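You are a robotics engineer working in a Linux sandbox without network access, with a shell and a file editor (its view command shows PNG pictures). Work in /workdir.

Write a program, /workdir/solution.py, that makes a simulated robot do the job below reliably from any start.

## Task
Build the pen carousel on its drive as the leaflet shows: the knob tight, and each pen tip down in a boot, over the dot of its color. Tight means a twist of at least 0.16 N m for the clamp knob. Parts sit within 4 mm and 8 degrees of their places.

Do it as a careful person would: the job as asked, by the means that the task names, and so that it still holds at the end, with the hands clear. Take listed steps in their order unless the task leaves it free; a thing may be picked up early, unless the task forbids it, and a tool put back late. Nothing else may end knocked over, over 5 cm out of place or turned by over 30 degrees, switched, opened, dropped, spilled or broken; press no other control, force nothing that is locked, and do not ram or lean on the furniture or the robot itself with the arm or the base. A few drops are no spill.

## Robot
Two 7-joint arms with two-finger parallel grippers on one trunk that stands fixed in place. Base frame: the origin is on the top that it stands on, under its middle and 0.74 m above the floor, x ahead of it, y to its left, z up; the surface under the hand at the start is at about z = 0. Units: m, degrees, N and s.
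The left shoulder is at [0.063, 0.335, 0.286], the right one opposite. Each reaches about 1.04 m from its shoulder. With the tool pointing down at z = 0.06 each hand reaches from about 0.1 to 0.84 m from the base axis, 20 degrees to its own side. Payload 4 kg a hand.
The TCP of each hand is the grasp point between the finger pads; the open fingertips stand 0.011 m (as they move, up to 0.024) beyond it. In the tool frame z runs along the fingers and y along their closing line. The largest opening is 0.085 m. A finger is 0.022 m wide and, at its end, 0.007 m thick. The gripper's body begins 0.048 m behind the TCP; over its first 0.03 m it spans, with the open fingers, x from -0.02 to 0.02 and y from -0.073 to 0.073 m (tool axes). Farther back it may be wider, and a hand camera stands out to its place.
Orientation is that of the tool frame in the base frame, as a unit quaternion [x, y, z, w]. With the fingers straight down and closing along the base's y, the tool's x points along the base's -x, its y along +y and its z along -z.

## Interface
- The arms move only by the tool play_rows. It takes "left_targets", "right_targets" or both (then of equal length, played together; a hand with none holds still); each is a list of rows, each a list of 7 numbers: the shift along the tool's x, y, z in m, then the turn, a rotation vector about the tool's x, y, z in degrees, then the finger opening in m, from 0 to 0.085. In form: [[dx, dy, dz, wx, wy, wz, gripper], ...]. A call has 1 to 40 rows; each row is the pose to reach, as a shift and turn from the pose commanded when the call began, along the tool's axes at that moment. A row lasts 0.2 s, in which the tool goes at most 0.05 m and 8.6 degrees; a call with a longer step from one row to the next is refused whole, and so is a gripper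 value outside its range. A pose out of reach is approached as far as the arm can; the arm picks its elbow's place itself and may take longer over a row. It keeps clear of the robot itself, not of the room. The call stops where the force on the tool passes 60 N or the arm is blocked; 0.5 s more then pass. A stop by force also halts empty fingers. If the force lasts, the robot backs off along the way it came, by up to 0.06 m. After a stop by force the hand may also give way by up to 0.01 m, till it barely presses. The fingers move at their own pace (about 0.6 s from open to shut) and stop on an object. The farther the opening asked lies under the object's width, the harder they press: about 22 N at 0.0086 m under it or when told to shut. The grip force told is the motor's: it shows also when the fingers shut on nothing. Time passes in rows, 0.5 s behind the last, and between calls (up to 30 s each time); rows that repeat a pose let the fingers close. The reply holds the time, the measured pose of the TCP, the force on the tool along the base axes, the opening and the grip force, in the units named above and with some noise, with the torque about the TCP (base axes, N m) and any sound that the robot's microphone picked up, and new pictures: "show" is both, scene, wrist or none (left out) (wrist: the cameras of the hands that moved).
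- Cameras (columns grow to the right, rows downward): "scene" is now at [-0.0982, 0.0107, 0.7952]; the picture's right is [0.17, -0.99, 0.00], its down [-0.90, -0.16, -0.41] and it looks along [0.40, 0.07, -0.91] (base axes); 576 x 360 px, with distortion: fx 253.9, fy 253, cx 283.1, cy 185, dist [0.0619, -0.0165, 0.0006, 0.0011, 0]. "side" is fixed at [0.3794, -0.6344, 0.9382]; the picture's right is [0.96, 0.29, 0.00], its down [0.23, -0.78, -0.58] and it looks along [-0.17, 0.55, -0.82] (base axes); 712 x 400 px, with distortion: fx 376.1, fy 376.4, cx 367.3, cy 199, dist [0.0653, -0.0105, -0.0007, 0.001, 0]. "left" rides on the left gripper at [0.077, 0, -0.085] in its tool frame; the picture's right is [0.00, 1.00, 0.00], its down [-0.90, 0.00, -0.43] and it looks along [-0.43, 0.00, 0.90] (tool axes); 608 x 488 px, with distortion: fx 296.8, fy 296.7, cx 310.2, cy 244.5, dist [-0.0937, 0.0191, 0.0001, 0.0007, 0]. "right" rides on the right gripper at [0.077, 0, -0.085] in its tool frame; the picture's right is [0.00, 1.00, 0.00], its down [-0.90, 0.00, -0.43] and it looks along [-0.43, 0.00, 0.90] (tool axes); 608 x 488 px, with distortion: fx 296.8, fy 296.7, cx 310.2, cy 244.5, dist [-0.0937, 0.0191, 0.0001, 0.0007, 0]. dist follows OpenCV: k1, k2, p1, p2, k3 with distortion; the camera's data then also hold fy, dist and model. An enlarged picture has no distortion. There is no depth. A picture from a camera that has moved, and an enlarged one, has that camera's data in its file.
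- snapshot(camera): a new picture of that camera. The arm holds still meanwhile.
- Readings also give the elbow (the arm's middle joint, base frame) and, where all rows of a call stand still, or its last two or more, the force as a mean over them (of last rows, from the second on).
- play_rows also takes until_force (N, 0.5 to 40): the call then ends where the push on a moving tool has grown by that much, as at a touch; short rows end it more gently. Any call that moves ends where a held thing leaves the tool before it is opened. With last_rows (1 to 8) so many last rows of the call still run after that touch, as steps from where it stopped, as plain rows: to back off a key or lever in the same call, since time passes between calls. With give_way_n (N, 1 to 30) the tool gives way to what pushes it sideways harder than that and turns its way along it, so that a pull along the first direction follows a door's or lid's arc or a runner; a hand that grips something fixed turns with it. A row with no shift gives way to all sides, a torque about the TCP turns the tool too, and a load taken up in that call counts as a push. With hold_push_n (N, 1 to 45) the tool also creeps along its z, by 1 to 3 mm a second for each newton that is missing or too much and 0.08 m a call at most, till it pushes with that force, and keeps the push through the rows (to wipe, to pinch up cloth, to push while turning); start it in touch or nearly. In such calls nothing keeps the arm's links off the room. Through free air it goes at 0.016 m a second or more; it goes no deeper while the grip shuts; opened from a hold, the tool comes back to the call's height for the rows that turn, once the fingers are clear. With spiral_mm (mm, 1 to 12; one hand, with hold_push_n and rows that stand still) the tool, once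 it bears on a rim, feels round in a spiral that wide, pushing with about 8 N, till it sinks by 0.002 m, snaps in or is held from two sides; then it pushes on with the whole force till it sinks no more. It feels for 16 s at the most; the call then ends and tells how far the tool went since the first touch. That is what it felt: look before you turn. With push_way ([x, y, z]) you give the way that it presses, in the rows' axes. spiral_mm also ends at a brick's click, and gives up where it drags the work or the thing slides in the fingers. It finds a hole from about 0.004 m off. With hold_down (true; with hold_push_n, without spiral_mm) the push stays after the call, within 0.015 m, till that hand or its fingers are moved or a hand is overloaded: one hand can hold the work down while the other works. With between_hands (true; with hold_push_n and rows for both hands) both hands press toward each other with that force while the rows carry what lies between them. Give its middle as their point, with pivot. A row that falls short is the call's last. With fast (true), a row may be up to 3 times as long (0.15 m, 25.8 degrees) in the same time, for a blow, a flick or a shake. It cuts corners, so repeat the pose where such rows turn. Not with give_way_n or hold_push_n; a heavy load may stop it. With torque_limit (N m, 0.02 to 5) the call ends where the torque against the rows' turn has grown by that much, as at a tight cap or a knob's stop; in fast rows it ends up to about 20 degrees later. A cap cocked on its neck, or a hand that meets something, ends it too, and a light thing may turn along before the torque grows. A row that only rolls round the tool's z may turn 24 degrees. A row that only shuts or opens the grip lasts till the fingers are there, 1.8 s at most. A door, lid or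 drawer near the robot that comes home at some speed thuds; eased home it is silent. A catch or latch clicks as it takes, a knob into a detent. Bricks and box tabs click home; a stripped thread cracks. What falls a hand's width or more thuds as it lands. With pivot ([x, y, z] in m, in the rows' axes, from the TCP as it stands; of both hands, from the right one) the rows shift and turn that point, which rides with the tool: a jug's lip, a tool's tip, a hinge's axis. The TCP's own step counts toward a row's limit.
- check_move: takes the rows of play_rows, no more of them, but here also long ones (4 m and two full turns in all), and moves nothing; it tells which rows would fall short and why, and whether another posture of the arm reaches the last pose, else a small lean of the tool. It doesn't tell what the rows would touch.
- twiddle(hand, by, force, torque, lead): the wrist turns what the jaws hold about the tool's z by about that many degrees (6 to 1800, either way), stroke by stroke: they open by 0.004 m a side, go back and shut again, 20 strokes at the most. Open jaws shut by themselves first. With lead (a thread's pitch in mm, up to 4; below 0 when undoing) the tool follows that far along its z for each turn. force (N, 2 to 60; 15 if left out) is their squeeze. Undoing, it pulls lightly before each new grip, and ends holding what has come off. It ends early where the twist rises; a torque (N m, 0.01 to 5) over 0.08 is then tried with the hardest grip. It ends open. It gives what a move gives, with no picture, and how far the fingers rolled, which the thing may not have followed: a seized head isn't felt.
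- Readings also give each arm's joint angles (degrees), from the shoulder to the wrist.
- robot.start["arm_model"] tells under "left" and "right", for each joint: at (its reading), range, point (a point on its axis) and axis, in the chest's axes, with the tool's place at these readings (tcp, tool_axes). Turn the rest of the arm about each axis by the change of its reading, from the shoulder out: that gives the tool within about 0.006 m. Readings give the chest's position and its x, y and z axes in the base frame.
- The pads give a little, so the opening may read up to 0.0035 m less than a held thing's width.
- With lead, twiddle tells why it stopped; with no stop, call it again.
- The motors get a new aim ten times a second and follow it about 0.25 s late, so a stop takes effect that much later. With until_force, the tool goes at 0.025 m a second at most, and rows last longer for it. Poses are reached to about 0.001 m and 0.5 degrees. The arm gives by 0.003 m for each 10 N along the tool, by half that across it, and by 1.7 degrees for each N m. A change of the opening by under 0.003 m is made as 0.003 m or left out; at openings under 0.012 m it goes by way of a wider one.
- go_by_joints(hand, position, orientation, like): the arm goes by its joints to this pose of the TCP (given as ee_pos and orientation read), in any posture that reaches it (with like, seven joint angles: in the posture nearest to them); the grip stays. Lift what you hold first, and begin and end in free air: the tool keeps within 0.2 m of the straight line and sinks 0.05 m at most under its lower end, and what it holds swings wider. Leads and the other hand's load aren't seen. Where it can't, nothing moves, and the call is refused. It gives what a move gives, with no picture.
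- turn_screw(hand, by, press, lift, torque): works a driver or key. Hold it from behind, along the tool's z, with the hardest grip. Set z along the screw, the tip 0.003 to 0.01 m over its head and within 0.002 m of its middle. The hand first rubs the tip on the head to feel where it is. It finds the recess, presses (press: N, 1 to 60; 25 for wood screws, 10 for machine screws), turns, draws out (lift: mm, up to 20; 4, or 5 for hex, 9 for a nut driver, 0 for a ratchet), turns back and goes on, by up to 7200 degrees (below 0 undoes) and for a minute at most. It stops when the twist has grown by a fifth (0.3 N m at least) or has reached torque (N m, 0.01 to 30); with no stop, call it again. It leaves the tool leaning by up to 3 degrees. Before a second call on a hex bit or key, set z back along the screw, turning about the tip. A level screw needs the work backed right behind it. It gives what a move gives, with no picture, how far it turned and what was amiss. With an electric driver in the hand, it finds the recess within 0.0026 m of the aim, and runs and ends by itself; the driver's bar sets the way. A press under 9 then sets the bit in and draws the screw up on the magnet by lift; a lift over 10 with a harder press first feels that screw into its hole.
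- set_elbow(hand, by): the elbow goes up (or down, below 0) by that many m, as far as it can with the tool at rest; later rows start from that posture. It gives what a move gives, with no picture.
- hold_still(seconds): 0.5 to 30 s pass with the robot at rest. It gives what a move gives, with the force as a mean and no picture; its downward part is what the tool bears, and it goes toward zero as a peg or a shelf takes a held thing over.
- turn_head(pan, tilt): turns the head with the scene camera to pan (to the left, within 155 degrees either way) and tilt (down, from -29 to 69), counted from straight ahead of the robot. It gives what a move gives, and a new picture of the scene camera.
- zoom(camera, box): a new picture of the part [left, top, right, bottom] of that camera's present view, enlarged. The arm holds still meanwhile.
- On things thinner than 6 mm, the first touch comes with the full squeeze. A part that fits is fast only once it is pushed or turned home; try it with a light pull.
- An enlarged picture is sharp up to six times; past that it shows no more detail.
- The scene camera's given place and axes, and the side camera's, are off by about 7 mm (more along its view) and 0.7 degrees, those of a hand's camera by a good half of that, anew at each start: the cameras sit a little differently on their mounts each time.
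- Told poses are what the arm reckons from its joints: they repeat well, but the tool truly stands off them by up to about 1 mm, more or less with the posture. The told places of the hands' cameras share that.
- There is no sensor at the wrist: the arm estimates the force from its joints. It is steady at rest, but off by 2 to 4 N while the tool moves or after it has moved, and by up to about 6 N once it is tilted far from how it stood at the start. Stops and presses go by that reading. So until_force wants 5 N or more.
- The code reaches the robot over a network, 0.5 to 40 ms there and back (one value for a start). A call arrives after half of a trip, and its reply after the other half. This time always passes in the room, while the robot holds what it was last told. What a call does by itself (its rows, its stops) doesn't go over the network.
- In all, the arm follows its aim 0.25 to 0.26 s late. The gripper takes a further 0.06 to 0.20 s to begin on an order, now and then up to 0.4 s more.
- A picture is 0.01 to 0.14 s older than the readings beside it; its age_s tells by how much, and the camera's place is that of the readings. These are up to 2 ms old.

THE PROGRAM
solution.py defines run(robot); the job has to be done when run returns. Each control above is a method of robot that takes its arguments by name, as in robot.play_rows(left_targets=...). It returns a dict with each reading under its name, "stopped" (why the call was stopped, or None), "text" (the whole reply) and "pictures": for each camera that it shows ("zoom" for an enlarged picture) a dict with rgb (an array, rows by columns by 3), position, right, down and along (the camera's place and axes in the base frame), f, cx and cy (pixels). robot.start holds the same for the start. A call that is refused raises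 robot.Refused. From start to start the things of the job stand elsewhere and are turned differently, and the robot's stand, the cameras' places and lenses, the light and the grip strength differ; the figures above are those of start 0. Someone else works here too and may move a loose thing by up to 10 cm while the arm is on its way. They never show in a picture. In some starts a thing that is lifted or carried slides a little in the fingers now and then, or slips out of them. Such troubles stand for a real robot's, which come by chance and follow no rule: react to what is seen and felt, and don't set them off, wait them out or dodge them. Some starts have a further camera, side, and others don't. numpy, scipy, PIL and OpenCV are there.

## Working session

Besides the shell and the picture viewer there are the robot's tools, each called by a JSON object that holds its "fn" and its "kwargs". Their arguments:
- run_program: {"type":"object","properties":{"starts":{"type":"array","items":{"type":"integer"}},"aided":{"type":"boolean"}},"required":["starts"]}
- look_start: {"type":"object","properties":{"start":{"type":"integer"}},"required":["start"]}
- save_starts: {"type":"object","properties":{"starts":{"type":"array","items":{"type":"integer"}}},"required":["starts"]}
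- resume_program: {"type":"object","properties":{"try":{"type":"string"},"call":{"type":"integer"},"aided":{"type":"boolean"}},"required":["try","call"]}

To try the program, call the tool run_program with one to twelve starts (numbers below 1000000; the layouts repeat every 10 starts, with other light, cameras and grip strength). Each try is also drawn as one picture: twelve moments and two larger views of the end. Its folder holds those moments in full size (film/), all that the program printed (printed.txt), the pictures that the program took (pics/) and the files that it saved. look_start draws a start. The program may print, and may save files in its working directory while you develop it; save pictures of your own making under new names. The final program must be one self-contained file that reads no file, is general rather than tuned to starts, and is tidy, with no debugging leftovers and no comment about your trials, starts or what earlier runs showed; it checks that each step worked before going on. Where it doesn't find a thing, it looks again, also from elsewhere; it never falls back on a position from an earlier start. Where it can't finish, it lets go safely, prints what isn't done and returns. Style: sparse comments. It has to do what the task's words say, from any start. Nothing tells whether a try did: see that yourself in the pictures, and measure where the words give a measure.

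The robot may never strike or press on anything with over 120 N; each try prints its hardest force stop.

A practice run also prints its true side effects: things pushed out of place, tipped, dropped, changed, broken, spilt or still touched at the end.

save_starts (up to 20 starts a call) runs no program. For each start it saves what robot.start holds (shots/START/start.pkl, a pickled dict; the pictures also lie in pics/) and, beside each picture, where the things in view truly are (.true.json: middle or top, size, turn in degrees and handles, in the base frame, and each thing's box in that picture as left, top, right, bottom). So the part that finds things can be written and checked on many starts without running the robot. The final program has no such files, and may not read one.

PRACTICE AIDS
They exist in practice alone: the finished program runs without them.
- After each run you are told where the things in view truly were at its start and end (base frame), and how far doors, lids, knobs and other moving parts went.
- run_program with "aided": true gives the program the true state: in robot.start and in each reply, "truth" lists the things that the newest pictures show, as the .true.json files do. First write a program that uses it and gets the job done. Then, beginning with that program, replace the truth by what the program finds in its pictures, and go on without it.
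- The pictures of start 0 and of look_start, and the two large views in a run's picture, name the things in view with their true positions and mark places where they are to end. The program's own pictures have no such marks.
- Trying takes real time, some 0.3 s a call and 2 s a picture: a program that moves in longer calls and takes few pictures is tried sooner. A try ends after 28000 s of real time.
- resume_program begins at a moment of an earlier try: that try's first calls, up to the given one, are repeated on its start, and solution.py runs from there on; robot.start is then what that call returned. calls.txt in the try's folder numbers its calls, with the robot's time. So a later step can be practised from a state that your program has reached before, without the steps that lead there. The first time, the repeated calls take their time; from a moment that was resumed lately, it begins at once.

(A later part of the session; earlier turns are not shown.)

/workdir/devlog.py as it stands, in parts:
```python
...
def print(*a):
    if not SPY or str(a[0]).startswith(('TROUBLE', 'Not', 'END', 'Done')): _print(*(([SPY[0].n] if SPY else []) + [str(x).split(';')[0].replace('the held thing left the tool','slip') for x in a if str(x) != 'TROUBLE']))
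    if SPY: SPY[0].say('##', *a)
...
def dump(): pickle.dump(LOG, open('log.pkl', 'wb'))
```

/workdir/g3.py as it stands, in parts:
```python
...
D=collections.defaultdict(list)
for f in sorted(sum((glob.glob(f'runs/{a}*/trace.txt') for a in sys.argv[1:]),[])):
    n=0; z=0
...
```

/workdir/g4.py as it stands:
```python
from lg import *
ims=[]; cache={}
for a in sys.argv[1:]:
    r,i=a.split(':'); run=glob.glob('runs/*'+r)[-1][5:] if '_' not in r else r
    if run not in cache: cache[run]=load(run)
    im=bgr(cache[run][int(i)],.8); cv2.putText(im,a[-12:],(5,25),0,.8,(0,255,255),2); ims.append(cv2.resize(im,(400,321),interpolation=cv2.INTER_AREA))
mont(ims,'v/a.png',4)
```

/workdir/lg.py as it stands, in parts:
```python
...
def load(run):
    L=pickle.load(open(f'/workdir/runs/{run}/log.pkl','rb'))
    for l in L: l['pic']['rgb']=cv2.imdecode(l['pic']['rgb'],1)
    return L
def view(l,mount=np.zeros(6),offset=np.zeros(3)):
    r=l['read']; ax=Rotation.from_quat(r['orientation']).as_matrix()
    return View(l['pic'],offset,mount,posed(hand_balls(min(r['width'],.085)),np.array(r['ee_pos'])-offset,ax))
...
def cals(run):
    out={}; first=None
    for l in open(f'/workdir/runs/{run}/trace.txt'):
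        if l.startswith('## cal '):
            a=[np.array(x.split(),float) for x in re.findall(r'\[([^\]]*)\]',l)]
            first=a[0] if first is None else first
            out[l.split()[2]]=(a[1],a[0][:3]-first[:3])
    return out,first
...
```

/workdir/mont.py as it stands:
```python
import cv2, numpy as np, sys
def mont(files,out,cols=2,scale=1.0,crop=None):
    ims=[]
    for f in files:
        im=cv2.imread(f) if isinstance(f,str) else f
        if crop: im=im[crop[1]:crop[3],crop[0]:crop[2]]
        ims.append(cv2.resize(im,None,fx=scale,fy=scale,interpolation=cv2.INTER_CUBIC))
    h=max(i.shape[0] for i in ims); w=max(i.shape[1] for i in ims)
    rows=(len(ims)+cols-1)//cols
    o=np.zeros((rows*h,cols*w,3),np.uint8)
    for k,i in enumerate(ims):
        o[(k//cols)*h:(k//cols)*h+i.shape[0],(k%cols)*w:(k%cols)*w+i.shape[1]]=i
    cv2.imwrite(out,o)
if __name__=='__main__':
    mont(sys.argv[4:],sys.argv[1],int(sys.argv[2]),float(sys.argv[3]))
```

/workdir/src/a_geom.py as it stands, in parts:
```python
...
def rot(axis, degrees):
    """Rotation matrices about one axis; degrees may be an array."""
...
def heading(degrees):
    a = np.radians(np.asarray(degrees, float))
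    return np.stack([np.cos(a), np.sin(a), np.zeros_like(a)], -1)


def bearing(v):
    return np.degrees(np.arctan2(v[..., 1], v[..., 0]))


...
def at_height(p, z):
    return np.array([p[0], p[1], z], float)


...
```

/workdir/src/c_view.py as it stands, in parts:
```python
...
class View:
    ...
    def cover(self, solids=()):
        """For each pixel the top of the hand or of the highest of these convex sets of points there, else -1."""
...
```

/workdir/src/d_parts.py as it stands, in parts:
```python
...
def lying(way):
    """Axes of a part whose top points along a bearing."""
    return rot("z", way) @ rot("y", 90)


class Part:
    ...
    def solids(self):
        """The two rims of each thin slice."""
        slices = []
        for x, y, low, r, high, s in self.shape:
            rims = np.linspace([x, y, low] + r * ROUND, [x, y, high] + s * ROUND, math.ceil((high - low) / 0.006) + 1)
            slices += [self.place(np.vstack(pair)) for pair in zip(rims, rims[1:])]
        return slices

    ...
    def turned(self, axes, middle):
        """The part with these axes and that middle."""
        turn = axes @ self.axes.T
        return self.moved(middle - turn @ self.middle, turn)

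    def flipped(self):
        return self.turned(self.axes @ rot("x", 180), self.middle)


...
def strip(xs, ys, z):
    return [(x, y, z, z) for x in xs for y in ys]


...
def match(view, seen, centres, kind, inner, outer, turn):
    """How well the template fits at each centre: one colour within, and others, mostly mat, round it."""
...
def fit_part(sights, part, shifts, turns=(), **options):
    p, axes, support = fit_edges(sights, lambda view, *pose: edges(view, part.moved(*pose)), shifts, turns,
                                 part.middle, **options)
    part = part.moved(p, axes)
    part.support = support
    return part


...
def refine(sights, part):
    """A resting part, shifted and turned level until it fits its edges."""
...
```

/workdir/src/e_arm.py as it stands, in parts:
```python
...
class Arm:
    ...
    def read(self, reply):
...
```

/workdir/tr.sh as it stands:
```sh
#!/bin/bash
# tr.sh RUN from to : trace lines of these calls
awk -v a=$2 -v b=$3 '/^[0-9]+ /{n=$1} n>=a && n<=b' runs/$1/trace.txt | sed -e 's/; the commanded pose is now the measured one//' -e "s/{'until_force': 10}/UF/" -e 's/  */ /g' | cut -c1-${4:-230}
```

View /workdir/v/a.png

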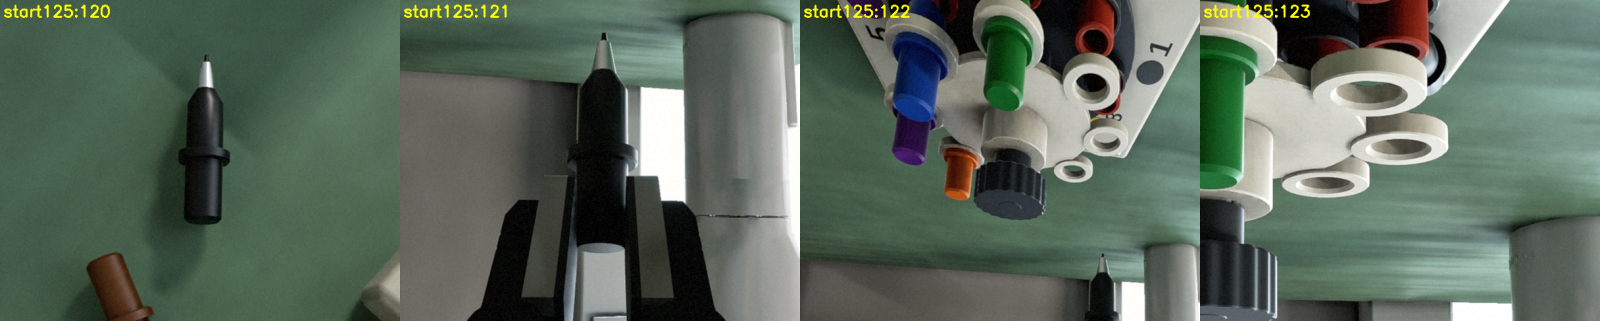

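```bash
cd /workdir && cat > q24.py <<'E'
# in-hand pen pictures with the load as believed at the grip
from lg import *
import os
def cases(run):
    T=open(f'runs/{run}/trace.txt').read().split('\n'); L=None; C,_=cals(run); out=[]
    for n,l in enumerate(T):
        if l.startswith('## take'): take=l; tn=n
        if re.match(r'\d+ zoom',l): last=int(l.split('#')[-1])
        if l.startswith('##    load pen'):
            s=float(re.findall(r'\] (\d\.\d\d)',l)[0]); w=float(T[n+1].split()[-1]); res='?'
            for m in T[n+2:n+22]:
                if m.startswith('##    seat'): res='fall '+m.split('fall')[1].split()[0]
                if m.startswith('##    confirm'): res+=' conf '+m.split()[-1]; break
                if m.startswith(('##    load pen','## lay','## TROUBLE')): res+=' '+m[3:12].strip(); break
            out.append((run,last,s,w,res,take,T[n+1]))
    return out
if __name__=='__main__':
    runs=[r[5:] for r in sorted(glob.glob('runs/02[278]_*')+glob.glob('runs/03*_*')) if os.path.exists(r+'/log.pkl')]
    A=[c for r in runs for c in cases(r)]; print(len(A),np.percentile([max(a[2],a[3]) for a in A],[1,3,10,25,50,75]))
    for a in sorted(A,key=lambda a:max(a[2],a[3]))[:22]: print(a[0],a[1],a[2],a[3],a[4],'dot',a[5].split()[3],'tilt',a[5].split()[-1])
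    print('bad:',[(a[0],a[1],a[2],a[3],a[4]) for a in A if 'conf' not in a[4] or float(a[4].split()[-1])<.55])
    pickle.dump(A,open('v/loads.pkl','wb'))
E
python3 q24.py
```

```text
422 [0.5384 0.6763 0.771  0.83   0.88   0.92  ]
031_start120 114 0.42 0.41 ? lay [0.45 dot 3 tilt 35
031_start125 90 0.47 0.46 ? lay [0.42 dot 0 tilt 35
031_start125 147 0.47 0.51 ? lay [ 0.4 dot 3 tilt 57
031_start125 88 0.52 0.5 fall 15.1 load p dot 0 tilt 35
028_start104 86 0.53 0.52 fall 31.6 load p dot 6 tilt 45
031_start125 145 0.53 0.57 fall 15.1 load p dot 3 tilt 57
031_start125 149 0.6 0.58 fall 3.2 conf 0.64 dot 3 tilt 57
031_start125 142 0.61 0.61 fall 19.1 lay [ 0.4 dot 3 tilt 57
027_start92 117 0.61 0.63 fall 2.1 conf 0.81 dot 2 tilt 57
028_start110 94 0.63 0.64 fall 2.8 conf 0.95 dot 7 tilt -45
031_start125 121 0.64 0.6 fall 3.4 conf 0.34 dot 4 tilt 35
028_start105 105 0.64 0.65 fall 2.6 conf 0.88 dot 4 tilt 57
031_start125 140 0.58 0.67 fall 17.7 load p dot 3 tilt 57
027_start98 119 0.62 0.68 fall 4.0 conf 0.89 dot 4 tilt 57
030_start20 118 0.69 0.68 fall 3.4 conf 0.96 dot 7 tilt -45
030_start27 152 0.63 0.69 fall 2.4 conf 0.86 dot 4 tilt 57
030_start27 168 0.66 0.69 fall 2.6 conf 0.9 dot 2 tilt -45
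031_start124 124 0.56 0.7 fall 2.6 conf 0.93 dot 2 tilt -45
027_start84 106 0.7 0.71 fall 2.6 conf 0.81 dot 4 tilt 45
027_start97 165 0.72 0.68 fall 2.9 conf 0.85 dot 4 tilt 57
028_start105 167 0.57 0.72 fall 3.2 conf 0.89 dot 0 tilt 2
022_start80 140 0.68 0.73 ? load p dot 4 tilt 45
bad: [('022_start80', 133, 0.79, 0.83, '? load p'), ('022_start80', 140, 0.68, 0.73, '? load p'), ('022_start84', 153, 0.77, 0.81, '? load p'), ('022_start86', 132, 0.92, 0.88, '? lay [0.21'), ('022_start86', 141, 0.86, 0.91, '? load p'), ('022_start87', 124, 0.82, 0.84, '? load p'), ('022_start89', 94, 0.88, 0.93, '? load p'), ('027_start90', 85, 0.8, 0.91, '? load p'), ('027_start91', 87, 0.84, 0.82, '? load p'), ('027_start91', 116, 0.84, 0.87, '? load p'), ('027_start91', 118, 0.9, 0.91, '? load p'), ('027_start91', 120, 0.81, 0.87, '? load p'), ('027_start92', 73, 0.87, 0.89, '? load p'), ('027_start92', 81, 0.92, 0.92, '? load p'), ('027_start92', 97, 0.92, 0.88, '? lay [ 0.4'), ('027_start95', 119, 0.8, 0.83, '? load p'), ('027_start95', 131, 0.88, 0.96, '? load p'), ('027_start96', 117, 0.87, 0.91, '? lay [0.21'), ('027_start97', 82, 0.82, 0.89, '? lay [0.42'), ('027_start97', 159, 0.74, 0.78, '? lay [ 0.3'), ('027_start97', 162, 0.73, 0.8, '? lay [ 0.3'), ('027_start97', 170, 0.76, 0.83, '? load p'), ('027_start98', 84, 0.76, 0.84, '? load p'), ('027_start98', 86, 0.86, 0.86, '? load p'), ('027_start98', 117, 0.72, 0.74, '? load p'), ('027_start99', 84, 0.92, 0.91, '? load p'), ('028_start100', 78, 0.9, 0.9, '? load p'), ('028_start100', 98, 0.65, 0.78, '? load p'), ('028_start100', 100, 0.64, 0.82, '? lay [ 0.4'), ('028_start100', 119, 0.84, 0.83, '? load p'), ('028_start100', 126, 0.77, 0.81, '? load p'), ('028_start102', 83, 0.82, 0.88, '? load p'), ('028_start104', 86, 0.53, 0.52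, 'fall 31.6 load p'), ('028_start104', 88, 0.51, 0.76, 'fall 32.2 lay [ 0.4'), ('028_start105', 95, 0.94, 0.92, '? load p'), ('028_start106', 93, 0.97, 0.99, '? lay [ 0.4'), ('028_start107', 81, 0.89, 0.97, '? lay [0.42'), ('028_start107', 120, 0.92, 0.88, '? load p'), ('028_start107', 122, 0.88, 0.88, '? load p'), ('028_start107', 124, 0.89, 0.88, '? load p'), ('028_start107', 126, 0.88, 0.87, '? load p'), ('028_start109', 97, 0.79, 0.85, '? lay [ 0.5'), ('028_start109', 106, 0.81, 0.85, '? lay [ 0.5'), ('028_start109', 114, 0.75, 0.79, '? load p'), ('028_start110', 92, 0.79, 0.9, '? load p'), ('028_start117', 136, 0.83, 0.94, '? load p'), ('028_start119', 93, 0.8, 0.82, '? load p'), ('028_start119', 117, 0.92, 0.92, '? load p'), ('028_start119', 129, 0.83, 0.91, '? load p'), ('030_start20', 126, 0.81, 0.87, '? load p'), ('030_start20', 162, 0.86, 0.91, '? load p'), ('030_start21', 164, 0.95, 0.93, '? load p'), ('030_start21', 166, 0.95, 0.96, '? lay [0.39'), ('030_start21', 190, 0.8, 0.86, '? load p'), ('030_start22', 209, 0.91, 0.91, '? load p'), ('030_start22', 217, 0.79, 0.88, '? load p'), ('030_start22', 224, 0.9, 0.92, '? load p'), ('030_start22', 250, 0.79, 0.84, '? lay [ 0.4'), ('030_start22', 264, 0.97, 0.76, '? load p'), ('030_start22', 266, 0.96, 0.86, '? load p'), ('030_start25', 178, 0.92, 0.89, '? load p'), ('030_start36', 137, 0.91, 0.94, '? lay [ 0.1'), ('030_start39', 169, 0.83, 0.85, '? load p'), ('031_start120', 85, 0.93, 0.88, '? load p'), ('031_start120', 114, 0.42, 0.41, '? lay [0.45'), ('031_start120', 128, 0.83, 0.85, '? load p'), ('031_start121', 108, 0.78, 0.85, '? load p'), ('031_start122', 89, 0.91, 0.91, '? load p'), ('031_start124', 95, 0.8, 0.91, '? load p'), ('031_start125', 88, 0.52, 0.5, 'fall 15.1 load p'), ('031_start125', 90, 0.47,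 0.46, '? lay [0.42'), ('031_start125', 121, 0.64, 0.6, 'fall 3.4 conf 0.34'), ('031_start125', 140, 0.58, 0.67, 'fall 17.7 load p'), ('031_start125', 142, 0.61, 0.61, 'fall 19.1 lay [ 0.4'), ('031_start125', 145, 0.53, 0.57, 'fall 15.1 load p'), ('031_start125', 147, 0.47, 0.51, '? lay [ 0.4'), ('031_start126', 102, 0.81, 0.86, '? lay [0.15'), ('031_start126', 109, 0.77, 0.77, '? load p'), ('031_start127', 92, 0.9, 0.99, '? load p'), ('031_start127', 127, 0.95, 0.97, '? load p'), ('031_start127', 135, 0.85, 0.9, '? load p')]
```

```bash
cd /workdir && grep -E "^## +(take pen|load pen|pen |seat Seat.kind='pen|lay|confirm pen)" runs/031_start125/trace.txt | sed -e 's/  */ /g' | cut -c4-120 | grep -v "^load" | head -50; python3 g4.py 031_start125:88 031_start125:90 031_start125:140 031_start125:145 031_start125:149 031_start120:114 028_start104:86 031_start125:85
```

```text
take pen 0 left cost 2.1 [ 0.4267 -0.4253 0.0082] 0.012 0.024 35
pen [ 1.8986 -1.6936 -0.2168] [-0.5654 -2.964 1.0253] 0.50
seat Seat(kind='pen', dot=0) fall 15.1 cost 0.2 [-0.8048 -0.9968 12.1195]
pen [-0.2633 0.633 0.0137] [ 0.7135 -5.8489 -1.2955] 0.46
lay [0.42 0.15 0.0089] cost 1.8
take pen 0 left cost 0.6 [0.423 0.1503 0.0082] 0.012 0.024 57
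pen [-0.5747 -0.1433 0.1349] [ 0.1592 -0.8193 -0.2286] 0.83
seat Seat(kind='pen', dot=0) fall 3.0 cost 0.2 [-0.4632 -0.3716 -0.0201]
confirm pen [ 0.0775 0.1052 -0.13 ] 0.93
take pen 6 right cost 4.2 [ 0.1207 -0.0285 0.0082] 0.012 0.024 -20
lay [0.15 0.09 0.0089] cost 2.5
take pen 6 right cost 1.4 [0.1461 0.0858 0.0082] 0.012 0.024 35
pen [0.089 0.2109 0.0268] [ 0.2988 -3.5354 -0.5159] 0.91
seat Seat(kind='pen', dot=6) fall 2.6 cost 0.2 [ 0.002 0.7108 -0.4139]
confirm pen [-0.5772 0.0182 0.5461] 0.85
take pen 7 right cost 4.8 [ 0.1293 -0.2393 0.0082] 0.012 0.024 -40
lay [ 0.45 -0.3 0.0089] cost 1.9
take pen 7 right cost 3.3 [ 0.448 -0.3038 0.0082] 0.012 0.024 35
pen [-2.7825 0.3932 1.567 ] [-0.0715 8.332 0.0631] 0.89
seat Seat(kind='pen', dot=7) fall 3.2 cost 0.2 [-0.1827 0.2663 0.2314]
confirm pen [ 0.268 -0.1986 -0.5348] 0.84
take pen 1 left cost 1.9 [ 0.2073 -0.0127 0.0082] 0.012 0.024 -45
pen [ 0.2441 0.7557 -0.9674] [ 3.6436 0.102 -4.9328] 0.91
seat Seat(kind='pen', dot=1) fall 2.8 cost 0.3 [-0.2682 -0.1103 -0.1517]
confirm pen [-0.1866 0.4993 -0.0996] 0.92
take pen 4 right cost 2.4 [ 0.3961 -0.171 0.0082] 0.012 0.019 35
pen [ 0.1551 0.3875 -1.3316] [-1.2787 -2.6116 2.1953] 0.60
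seat Seat(kind='pen', dot=4) fall 3.4 cost 0.8 [0.3594 0.4709 0.3997]
confirm pen [ 1.4519 0.3377 -0.134 ] 0.34
take pen 4 right cost 6.2 [0.2582 0.012 0.0358] 0.012 0.024 0
lay [0.15 0.09 0.0089] cost 3.3
take pen 4 left cost 1.6 [0.1516 0.0875 0.0082] 0.012 0.024 45
pen [-0.59 0.625 0.1893] [ 0.4702 -2.2018 -0.748 ] 0.83
seat Seat(kind='pen', dot=4) fall 3.2 cost 0.3 [ 0.4358 -0.4861 0.1568]
confirm pen [-0.4309 -0.2438 -0.7455] 0.89
take pen 2 right cost 4.0 [ 0.4501 -0.1532 0.0082] 0.016399999999999998 0.028399999999999998 0
lay [ 0.45 -0.21 0.0089] cost 1.5
take pen 2 right cost 0.9 [ 0.4464 -0.2097 0.0082] 0.012 0.024 45
pen [-0.907 -0.2558 0.5201] [ 0.2778 -2.8375 -0.4602] 0.93
seat Seat(kind='pen', dot=2) fall 2.7 cost 0.3 [ 0.2784 -0.1521 -0.2915]
confirm pen [ 0.3815 -0.0147 0.7213] 0.88
take pen 3 right cost 6.2 [ 0.2307 -0.3827 0.0082] 0.012 0.024 -20
lay [ 0.45 -0.42 0.0089] cost 2.1
take pen 3 right cost 1.1 [ 0.4547 -0.4188 0.0082] 0.012 0.024 57
pen [-0.9249 -1.0195 -0.612 ] [ 1.6093 -5.9388 -2.7629] 0.67
seat Seat(kind='pen', dot=3) fall 17.7 cost 0.5 [ 1.0499 -0.7536 14.6729]
pen [-0.4098 -0.0703 0.1524] [-0.5565 -3.6295 0.8011] 0.61
seat Seat(kind='pen', dot=3) fall 19.1 cost 0.6 [-0.7554 1.23 16.1441]
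lay [ 0.45 -0.21 0.0089] cost 2.9
take pen 3 right cost 1.1 [ 0.4485 -0.2136 0.0082] 0.012 0.024 57
```

View /workdir/v/a.png

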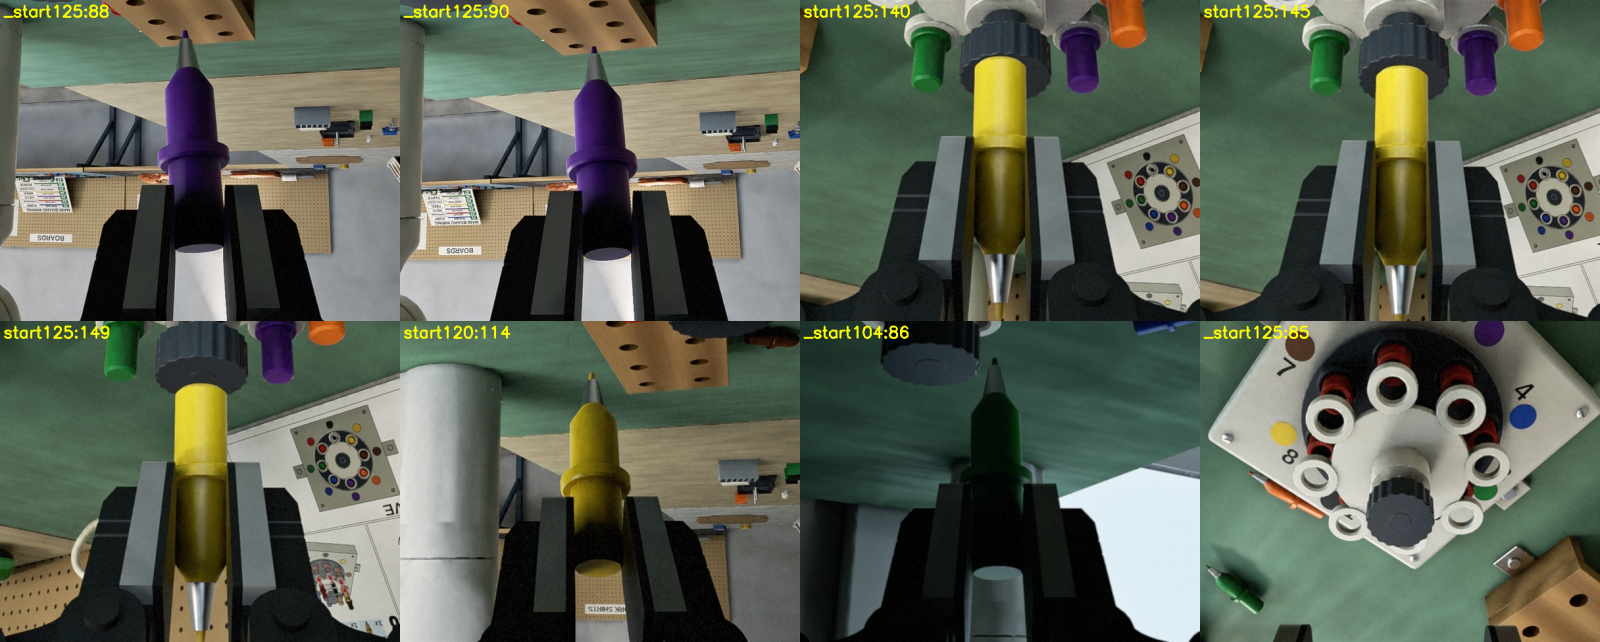

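```bash
cd /workdir && ./tr.sh 031_start125 505 650 130 | grep -E "^##|zoom" | grep -v -E "carrier|load pen|##  *pen|review pen [^3]" | cut -c1-110 | head -60; python3 g4.py $(for i in 135 136 137 138 139 151 153 154; do echo 031_start125:$i; done)
```

```text
512 zoom r [220, 148, 395, 288] # 134
## track pen [-3.5517 0.3391 0. ] 0.52 0.93 
## colour [5, 3, 2] [0.11 0.13 0.09]
## take pen 2 right cost 0.9 [ 0.4464 -0.2097 0.0082] 0.012 0.024 45
520 zoom r [211, 207, 402, 360] # 135
521 zoom r [119, 63, 379, 272] # 136
## seat Seat(kind='pen', dot=2) fall 2.7 cost 0.3 [ 0.2784 -0.1521 -0.2915]
527 zoom r [247, 167, 368, 264] # 137
## confirm pen [ 0.3815 -0.0147 0.7213] 0.88
530 zoom r [212, 136, 403, 289] # 138
## track pen [-0.4537 0.124 -0. ] 0.81 0.81 
## colour [5, 3] [0.11 0.2 ]
## take pen 3 right cost 6.2 [ 0.2307 -0.3827 0.0082] 0.012 0.024 -20
## lay [ 0.45 -0.42 0.0089] cost 2.1
542 zoom r [220, 155, 394, 294] # 139
## track pen [ 4.686 1.1869 -0. ] 0.35 0.73 
## colour [5, 3] [0.11 0.04]
## take pen 3 right cost 1.1 [ 0.4547 -0.4188 0.0082] 0.012 0.024 57
550 zoom r [211, 217, 402, 370] # 140
551 zoom r [197, 130, 419, 309] # 141
## seat Seat(kind='pen', dot=3) fall 17.7 cost 0.5 [ 1.0499 -0.7536 14.6729]
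555 zoom r [208, 219, 399, 373] # 142
556 zoom r [200, 133, 422, 312] # 143
## seat Seat(kind='pen', dot=3) fall 19.1 cost 0.6 [-0.7554 1.23 16.1441]
## lay [ 0.45 -0.21 0.0089] cost 2.9
569 zoom r [222, 155, 395, 294] # 144
## track pen [-1.4569 -3.6288 0. ] 0.52 0.69 
## colour [5, 3] [0.11 0.07]
## take pen 3 right cost 1.1 [ 0.4485 -0.2136 0.0082] 0.012 0.024 57
578 zoom r [211, 215, 401, 368] # 145
579 zoom r [196, 130, 417, 308] # 146
## seat Seat(kind='pen', dot=3) fall 15.1 cost 0.3 [ 1.2851 -0.3065 12.0951]
583 zoom r [209, 216, 400, 369] # 147
## lay [ 0.45 -0.21 0.0089] cost 2.9
593 zoom r [221, 155, 394, 294] # 148
## track pen [-1.1458 0.2383 0. ] 0.70 0.7 
## colour [5, 3] [0.11 0.07]
## take pen 3 right cost 1.2 [ 0.4489 -0.2098 0.0082] 0.012 0.024 57
601 zoom r [211, 215, 401, 368] # 149
602 zoom r [191, 112, 420, 296] # 150
## seat Seat(kind='pen', dot=3) fall 3.2 cost 0.8 [0.1693 0.104 0.2146]
608 zoom r [246, 175, 367, 272] # 151
## confirm pen [-0.5502 0.5721 -1.2537] 0.64
612 zoom l [218, 130, 406, 281] # 152
## track pen [ 1.2011 -0.6955 0. ] 0.94 0.94 
## colour [5] [0.03]
## take pen 5 left cost 6.9 [ 0.2104 -0.3251 0.0082] 0.012 0.016 20
## lay [ 0.15 -0.15 0.0089] cost 4.3
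625 zoom r [222, 148, 396, 288] # 153
## track pen [-3.1933 0.3229 -0. ] 0.73 0.96 
## colour [5] [0.14]
## take pen 5 right cost 1.5 [ 0.1468 -0.1497 0.0082] 0.012 0.024 45
631 zoom r [211, 207, 402, 360] # 154
632 zoom r [241, 46, 517, 268] # 155
## seat Seat(kind='pen', dot=5) fall 3.2 cost 1.1 [0.2298 0.0057 0.2456]
638 zoom r [247, 168, 368, 265] # 156
## confirm pen [ 0.4863 0.5975 -0.467 ] 0.89
640 zoom r [198, 119, 417, 294] # 157
642 zoom r [200, 119, 418, 295] # 158
644 zoom r [199, 117, 418, 293] # 159
```

View /workdir/v/a.png

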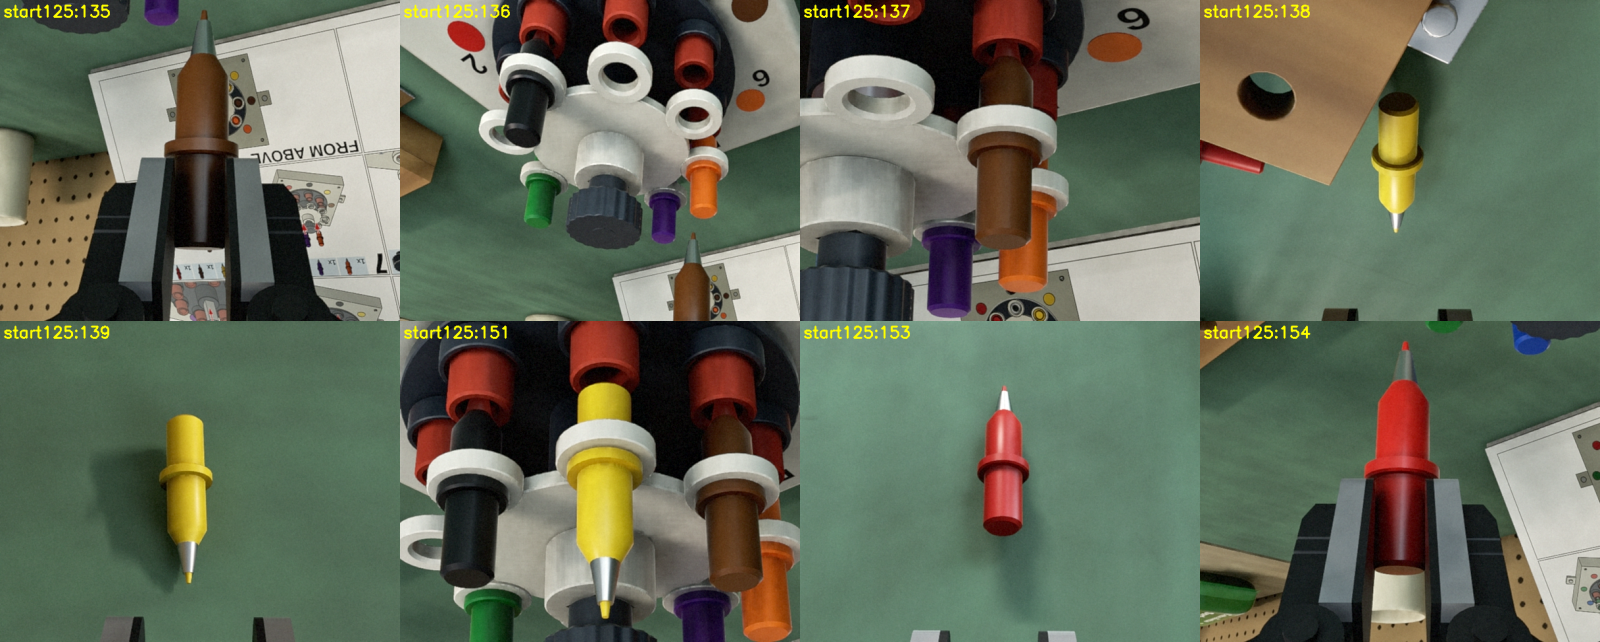

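```bash
cd /workdir && cat > q25.py <<'E'
# seated pens: support upright vs inverted, from the last three pictures
from lg import *
import os
def ends(run):
    L=pickle.load(open(f'runs/{run}/log.pkl','rb'))[-3:]
    for l in L: l['pic']['rgb']=cv2.imdecode(l['pic']['rgb'],1)
    T=open(f'runs/{run}/trace.txt').read()
    if 'Done' not in T: return
    C={}; cl=[l for l in T.split('\n') if l.startswith('## cal ')][-2:]; first=None
    for l in cl:
        a=[np.array(x.split(),float) for x in re.findall(r'\[([^\]]*)\]',l)]; first=a[0] if first is None else first; C[l.split()[2]]=(a[1],a[0][:3]-first[:3])
    V=[view(l,*C[l['hand']]) for l in L]
    play=float(re.findall(r'carrier \[.*\] (\S+)',T)[-1])
    pens=[Part('pen',at_height(first[:3]+.042*heading(first[3]+play+45*d),.042),np.eye(3),d) for d in range(8)]
    rest=[Part('guide',at_height(first,.07),rot('z',first[3]+play)),Part('knob',at_height(first,.09),np.eye(3))]+[Part('boot',at_height(p.p,.0335),np.eye(3)) for p in pens]
    return V,pens,rest
if __name__=='__main__':
  runs=[r[5:] for a in sys.argv[1:] for r in sorted(glob.glob(f'runs/{a}_*')) if os.path.exists(r+'/log.pkl')]; R=[]
  for run in runs:
    e=ends(run)
    if not e: continue
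    V,pens,rest=e
    for p in pens:
        S=[(v,v.cover([s for o in pens+rest if o is not p for s in o.solids()])) for v in V]
        a,b=[fit_part(S,g,np.eye(3)).support for g in (p,p.flipped())]; R.append((round(a-b,2),round(a,2),run[1:3]+'.'+run[9:],p.dot))
  print(len(R),np.percentile([r[0] for r in R],[5,50]),np.percentile([r[1] for r in R],[1,5,50])); print(sorted(R)[:10])
E
(timeout 550 python3 q25.py 022 027 031 > v/o1.txt 2>&1 & timeout 550 python3 q25.py 028 030 > v/o2.txt 2>&1; wait); cat v/o1.txt v/o2.txt; grep "review pen" runs/031_start125/trace.txt | tail -8
```

```text
176 [0.04 0.11] [0.6475 0.69   0.8   ]
[(-0.1, 0.69, '31.125', 3), (-0.04, 0.54, '27.96', 7), (-0.01, 0.77, '27.91', 4), (-0.0, 0.7, '27.97', 4), (0.02, 0.74, '31.125', 4), (0.02, 0.75, '22.89', 4), (0.03, 0.72, '27.84', 4), (0.03, 0.74, '27.84', 6), (0.04, 0.73, '27.84', 5), (0.04, 0.75, '31.123', 2)]
144 [0.01  0.105] [0.6272 0.6715 0.8   ]
[(-0.13, 0.69, '30.25', 1), (-0.01, 0.68, '28.119', 2), (-0.01, 0.76, '28.109', 2), (-0.0, 0.65, '28.119', 6), (0.0, 0.7, '30.22', 0), (0.01, 0.61, '30.22', 5), (0.01, 0.78, '28.104', 0), (0.01, 0.78, '28.109', 7), (0.01, 0.81, '30.36', 0), (0.02, 0.83, '28.106', 0)]
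##    review pen 0 [-0.5816  0.6106 -1.0128] 0.75
##    review pen 6 [-0.6284  0.4316 -0.4237] 0.81
##    review pen 7 [-0.5574  0.2936 -0.4363] 0.81
##    review pen 1 [-0.6012  0.0699 -0.9199] 0.77
##    review pen 4 [-0.5229  0.3361 -0.3188] 0.76
##    review pen 2 [ 0.1434 -0.3588 -0.2779] 0.74
##    review pen 3 [-0.2809  0.3916  0.0269] 0.64
##    review pen 5 [-0.5725  0.8609 -0.3276] 0.76
```

```bash
cd /workdir && cat > g5.py <<'E'
# g5.py RUN... : the last picture of each run
import pickle,sys,glob,cv2,numpy as np,os
from mont import mont
ims=[]
for a in sys.argv[1:]:
  for r in sorted(glob.glob(f'runs/{a}*')):
    if not os.path.exists(r+'/log.pkl'): continue
    l=pickle.load(open(r+'/log.pkl','rb'))[-2]; im=cv2.imdecode(l['pic']['rgb'],1)[:,:,::-1]; h,w=im.shape[:2]; im=im[:,(w-h)//2:(w+h)//2]
    im=cv2.resize((255*(im/255.)**.75).astype(np.uint8),(220,220),interpolation=cv2.INTER_AREA); cv2.putText(im,r[6:8]+'.'+r[14:],(3,14),0,.5,(0,255,255),1); ims.append(im)
mont(ims,'v/a.png',min(len(ims),7))
E
python3 g5.py 022 027 028 030 031
```

```text
(no output)
```

View /workdir/v/a.png

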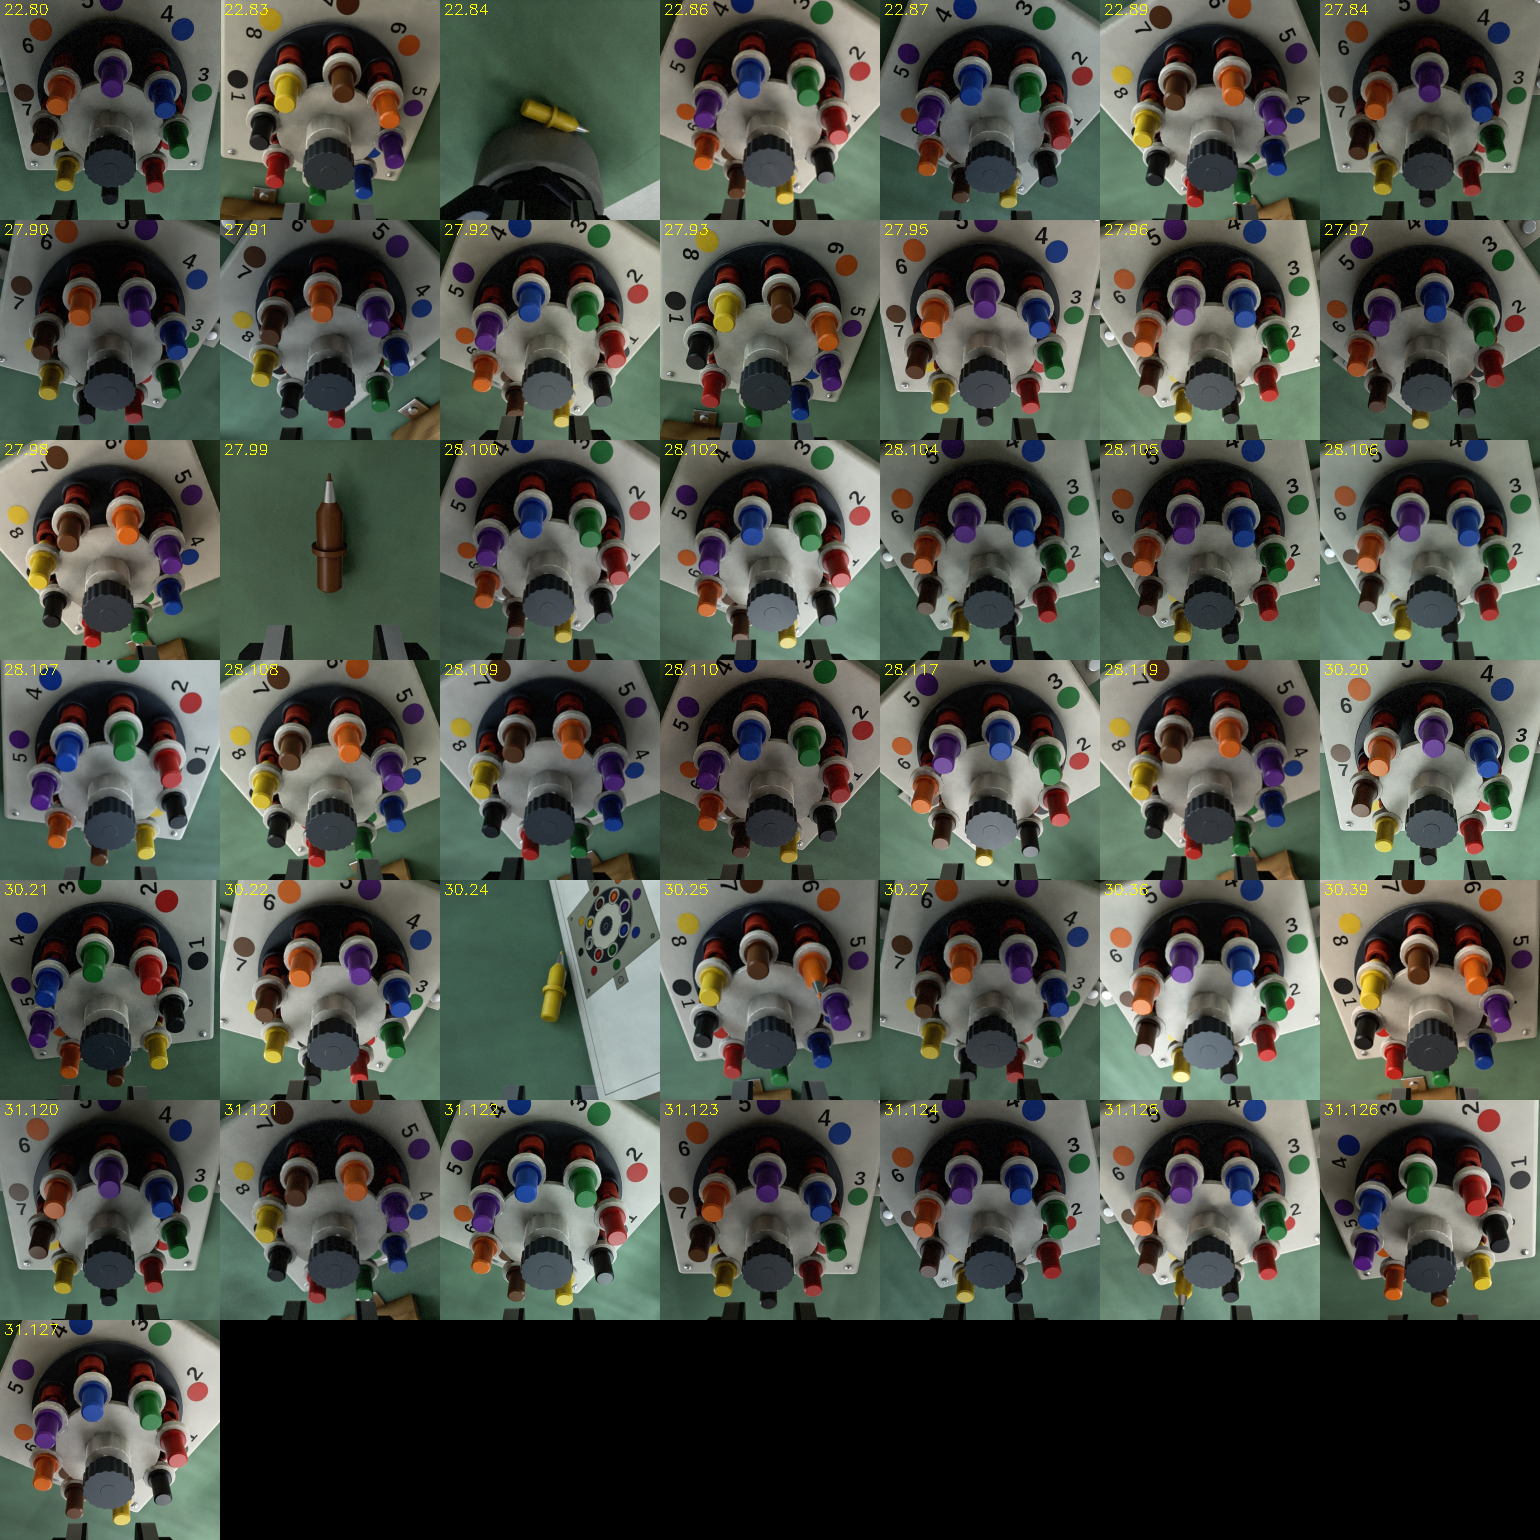

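```bash
cd /workdir && cat > q26.py <<'E'
# collect pen pictures: on the mat (take), in hand (load), seated (confirm) -> v/pens.pkl
from lg import *
import os
def collect(run):
    L=pickle.load(open(f'runs/{run}/log.pkl','rb')); T=open(f'runs/{run}/trace.txt').read().split('\n'); C={}; first=None; out=[]; fresh=True; play=0; off=np.zeros(3)
    num=lambda l:[np.array(x.split(),float) for x in re.findall(r'\[([^\]]*)\]',l)]
    for n,l in enumerate(T):
        if l.startswith('## cal '):
            a=num(l); h=l.split()[2]; first=a[0] if h=='right' else first; C[h]=(a[1],a[0][:3]-first[:3])
        if re.match(r'\d+ zoom',l): last=int(l.split('#')[-1])
        if l.startswith('##    carrier'): play=float(l.split()[-2])
        if l.startswith('## take pen'):
            take=dict(dot=int(l.split()[3]),mid=num(l)[0],tilt=float(l.split()[-1]),width=float(l.split()[-3]),take=last)
            g=next(m for m in T[n+1:] if re.match(r'\d+ play',m) and '(1, [0.0, 0.0, 0.0' in m or 'TROUBLE' in m)
            take['grip']=num(g)[0] if 'play' in g else None; take['frame']=L[last]['read']['orientation']; kind='mat'
        elif l.startswith('##    load pen'): kind='hand'
        elif l.startswith('##    confirm pen'): kind='seat'
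        else: continue
        out.append(dict(take,kind=kind,run=run,i=last,log=L[last],cal=C[L[last]['hand']],drive=first,play=play,line=l))
    return out
runs=[r[5:] for a in '022 027 028 030 031'.split() for r in sorted(glob.glob(f'runs/{a}_*')) if os.path.exists(r+'/log.pkl')]
A=[c for r in runs for c in collect(r)]
for k in ('mat','hand','seat'): pickle.dump([a for a in A if a['kind']==k],open(f'v/pens_{k}.pkl','wb'))
print(Counter(a['kind'] for a in A))
E
python3 q26.py; cat > q27.py <<'E'
from lg import *
def V(a):
    l=dict(a['log']); l['pic']=dict(l['pic'],rgb=cv2.imdecode(l['pic']['rgb'],1)); return view(l,*a['cal'])
def tag(a): return '%s.%s:%d'%(a['run'][1:3],a['run'][9:],a['i'])
def on_mat(a):
    v=V(a); way=bearing(Rotation.from_quat(a['frame']).as_matrix()[:,0]); S=[(v,v.cover())]
    pen=Part('pen',np.zeros(3),lying(way)).turned(lying(way),a['mid'])
    return v,S,[refine(S,g) for g in (pen,pen.flipped())]
if __name__=='__main__':
    R=[]
    for a in pickle.load(open('v/pens_mat.pkl','rb')):
        if a['mid'][2]>.012: continue
        v,S,F=on_mat(a); R.append((tag(a),a['dot'],[(f.p,f.axes,f.support) for f in F]))
    pickle.dump(R,open('v/mat_fits.pkl','wb'))
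    M=sorted((round(abs(r[2][0][2]-r[2][1][2]),2),round(max(r[2][0][2],r[2][1][2]),2),r[0],r[1]) for r in R)
    print(len(M),np.percentile([m[0] for m in M],[1,5,25,50])); print(*M[:16],sep='\n')
E
time python3 q27.py
```

```text
Traceback (most recent call last):
  File "/workdir/q26.py", line 22, in <module>
    A=[c for r in runs for c in collect(r)]
                                ~~~~~~~^^^
  File "/workdir/q26.py", line 15, in collect
    take['grip']=num(g)[0] if 'play' in g else None; take['frame']=L[last]['read']['orientation']; kind='mat'
                 ~~~^^^
  File "/workdir/q26.py", line 6, in <lambda>
    num=lambda l:[np.array(x.split(),float) for x in re.findall(r'\[([^\]]*)\]',l)]
                  ~~~~~~~~^^^^^^^^^^^^^^^^^
ValueError: could not convert string to float: '1.5,'
Traceback (most recent call last):
  File "/workdir/q27.py", line 11, in <module>
    for a in pickle.load(open('v/pens_mat.pkl','rb')):
                         ~~~~^^^^^^^^^^^^^^^^^^^^^^^
FileNotFoundError: [Errno 2] No such file or directory: 'v/pens_mat.pkl'

real	0m0.519s
user	0m0.657s
sys	0m0.051s
```

```bash
cd /workdir && sed -i 's/np.array(x.split(),float) for x in re.findall/np.array(x.replace(","," ").split(),float) for x in re.findall/' q26.py && python3 q26.py && time python3 q27.py
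```

```text
Counter({'mat': 740, 'hand': 422, 'seat': 342})
737 [0.04 0.09 0.16 0.19]
(0.0, 0.84, '31.127:99', 1)
(0.01, 0.54, '30.20:161', 3)
(0.01, 0.57, '28.109:140', 4)
(0.01, 0.82, '30.22:263', 2)
(0.01, 0.89, '28.117:111', 1)
(0.02, 0.74, '30.39:155', 7)
(0.03, 0.83, '28.108:87', 7)
(0.04, 0.5, '31.121:85', 6)
(0.04, 0.76, '30.27:120', 1)
(0.04, 0.88, '31.124:123', 2)
(0.04, 0.91, '31.122:88', 7)
(0.05, 0.74, '28.117:134', 2)
(0.05, 0.77, '28.105:87', 7)
(0.05, 0.8, '27.97:137', 1)
(0.06, 0.54, '30.36:136', 0)
(0.06, 0.58, '30.25:117', 6)
real	0m35.710s
user	0m33.456s
sys	0m2.102s
```

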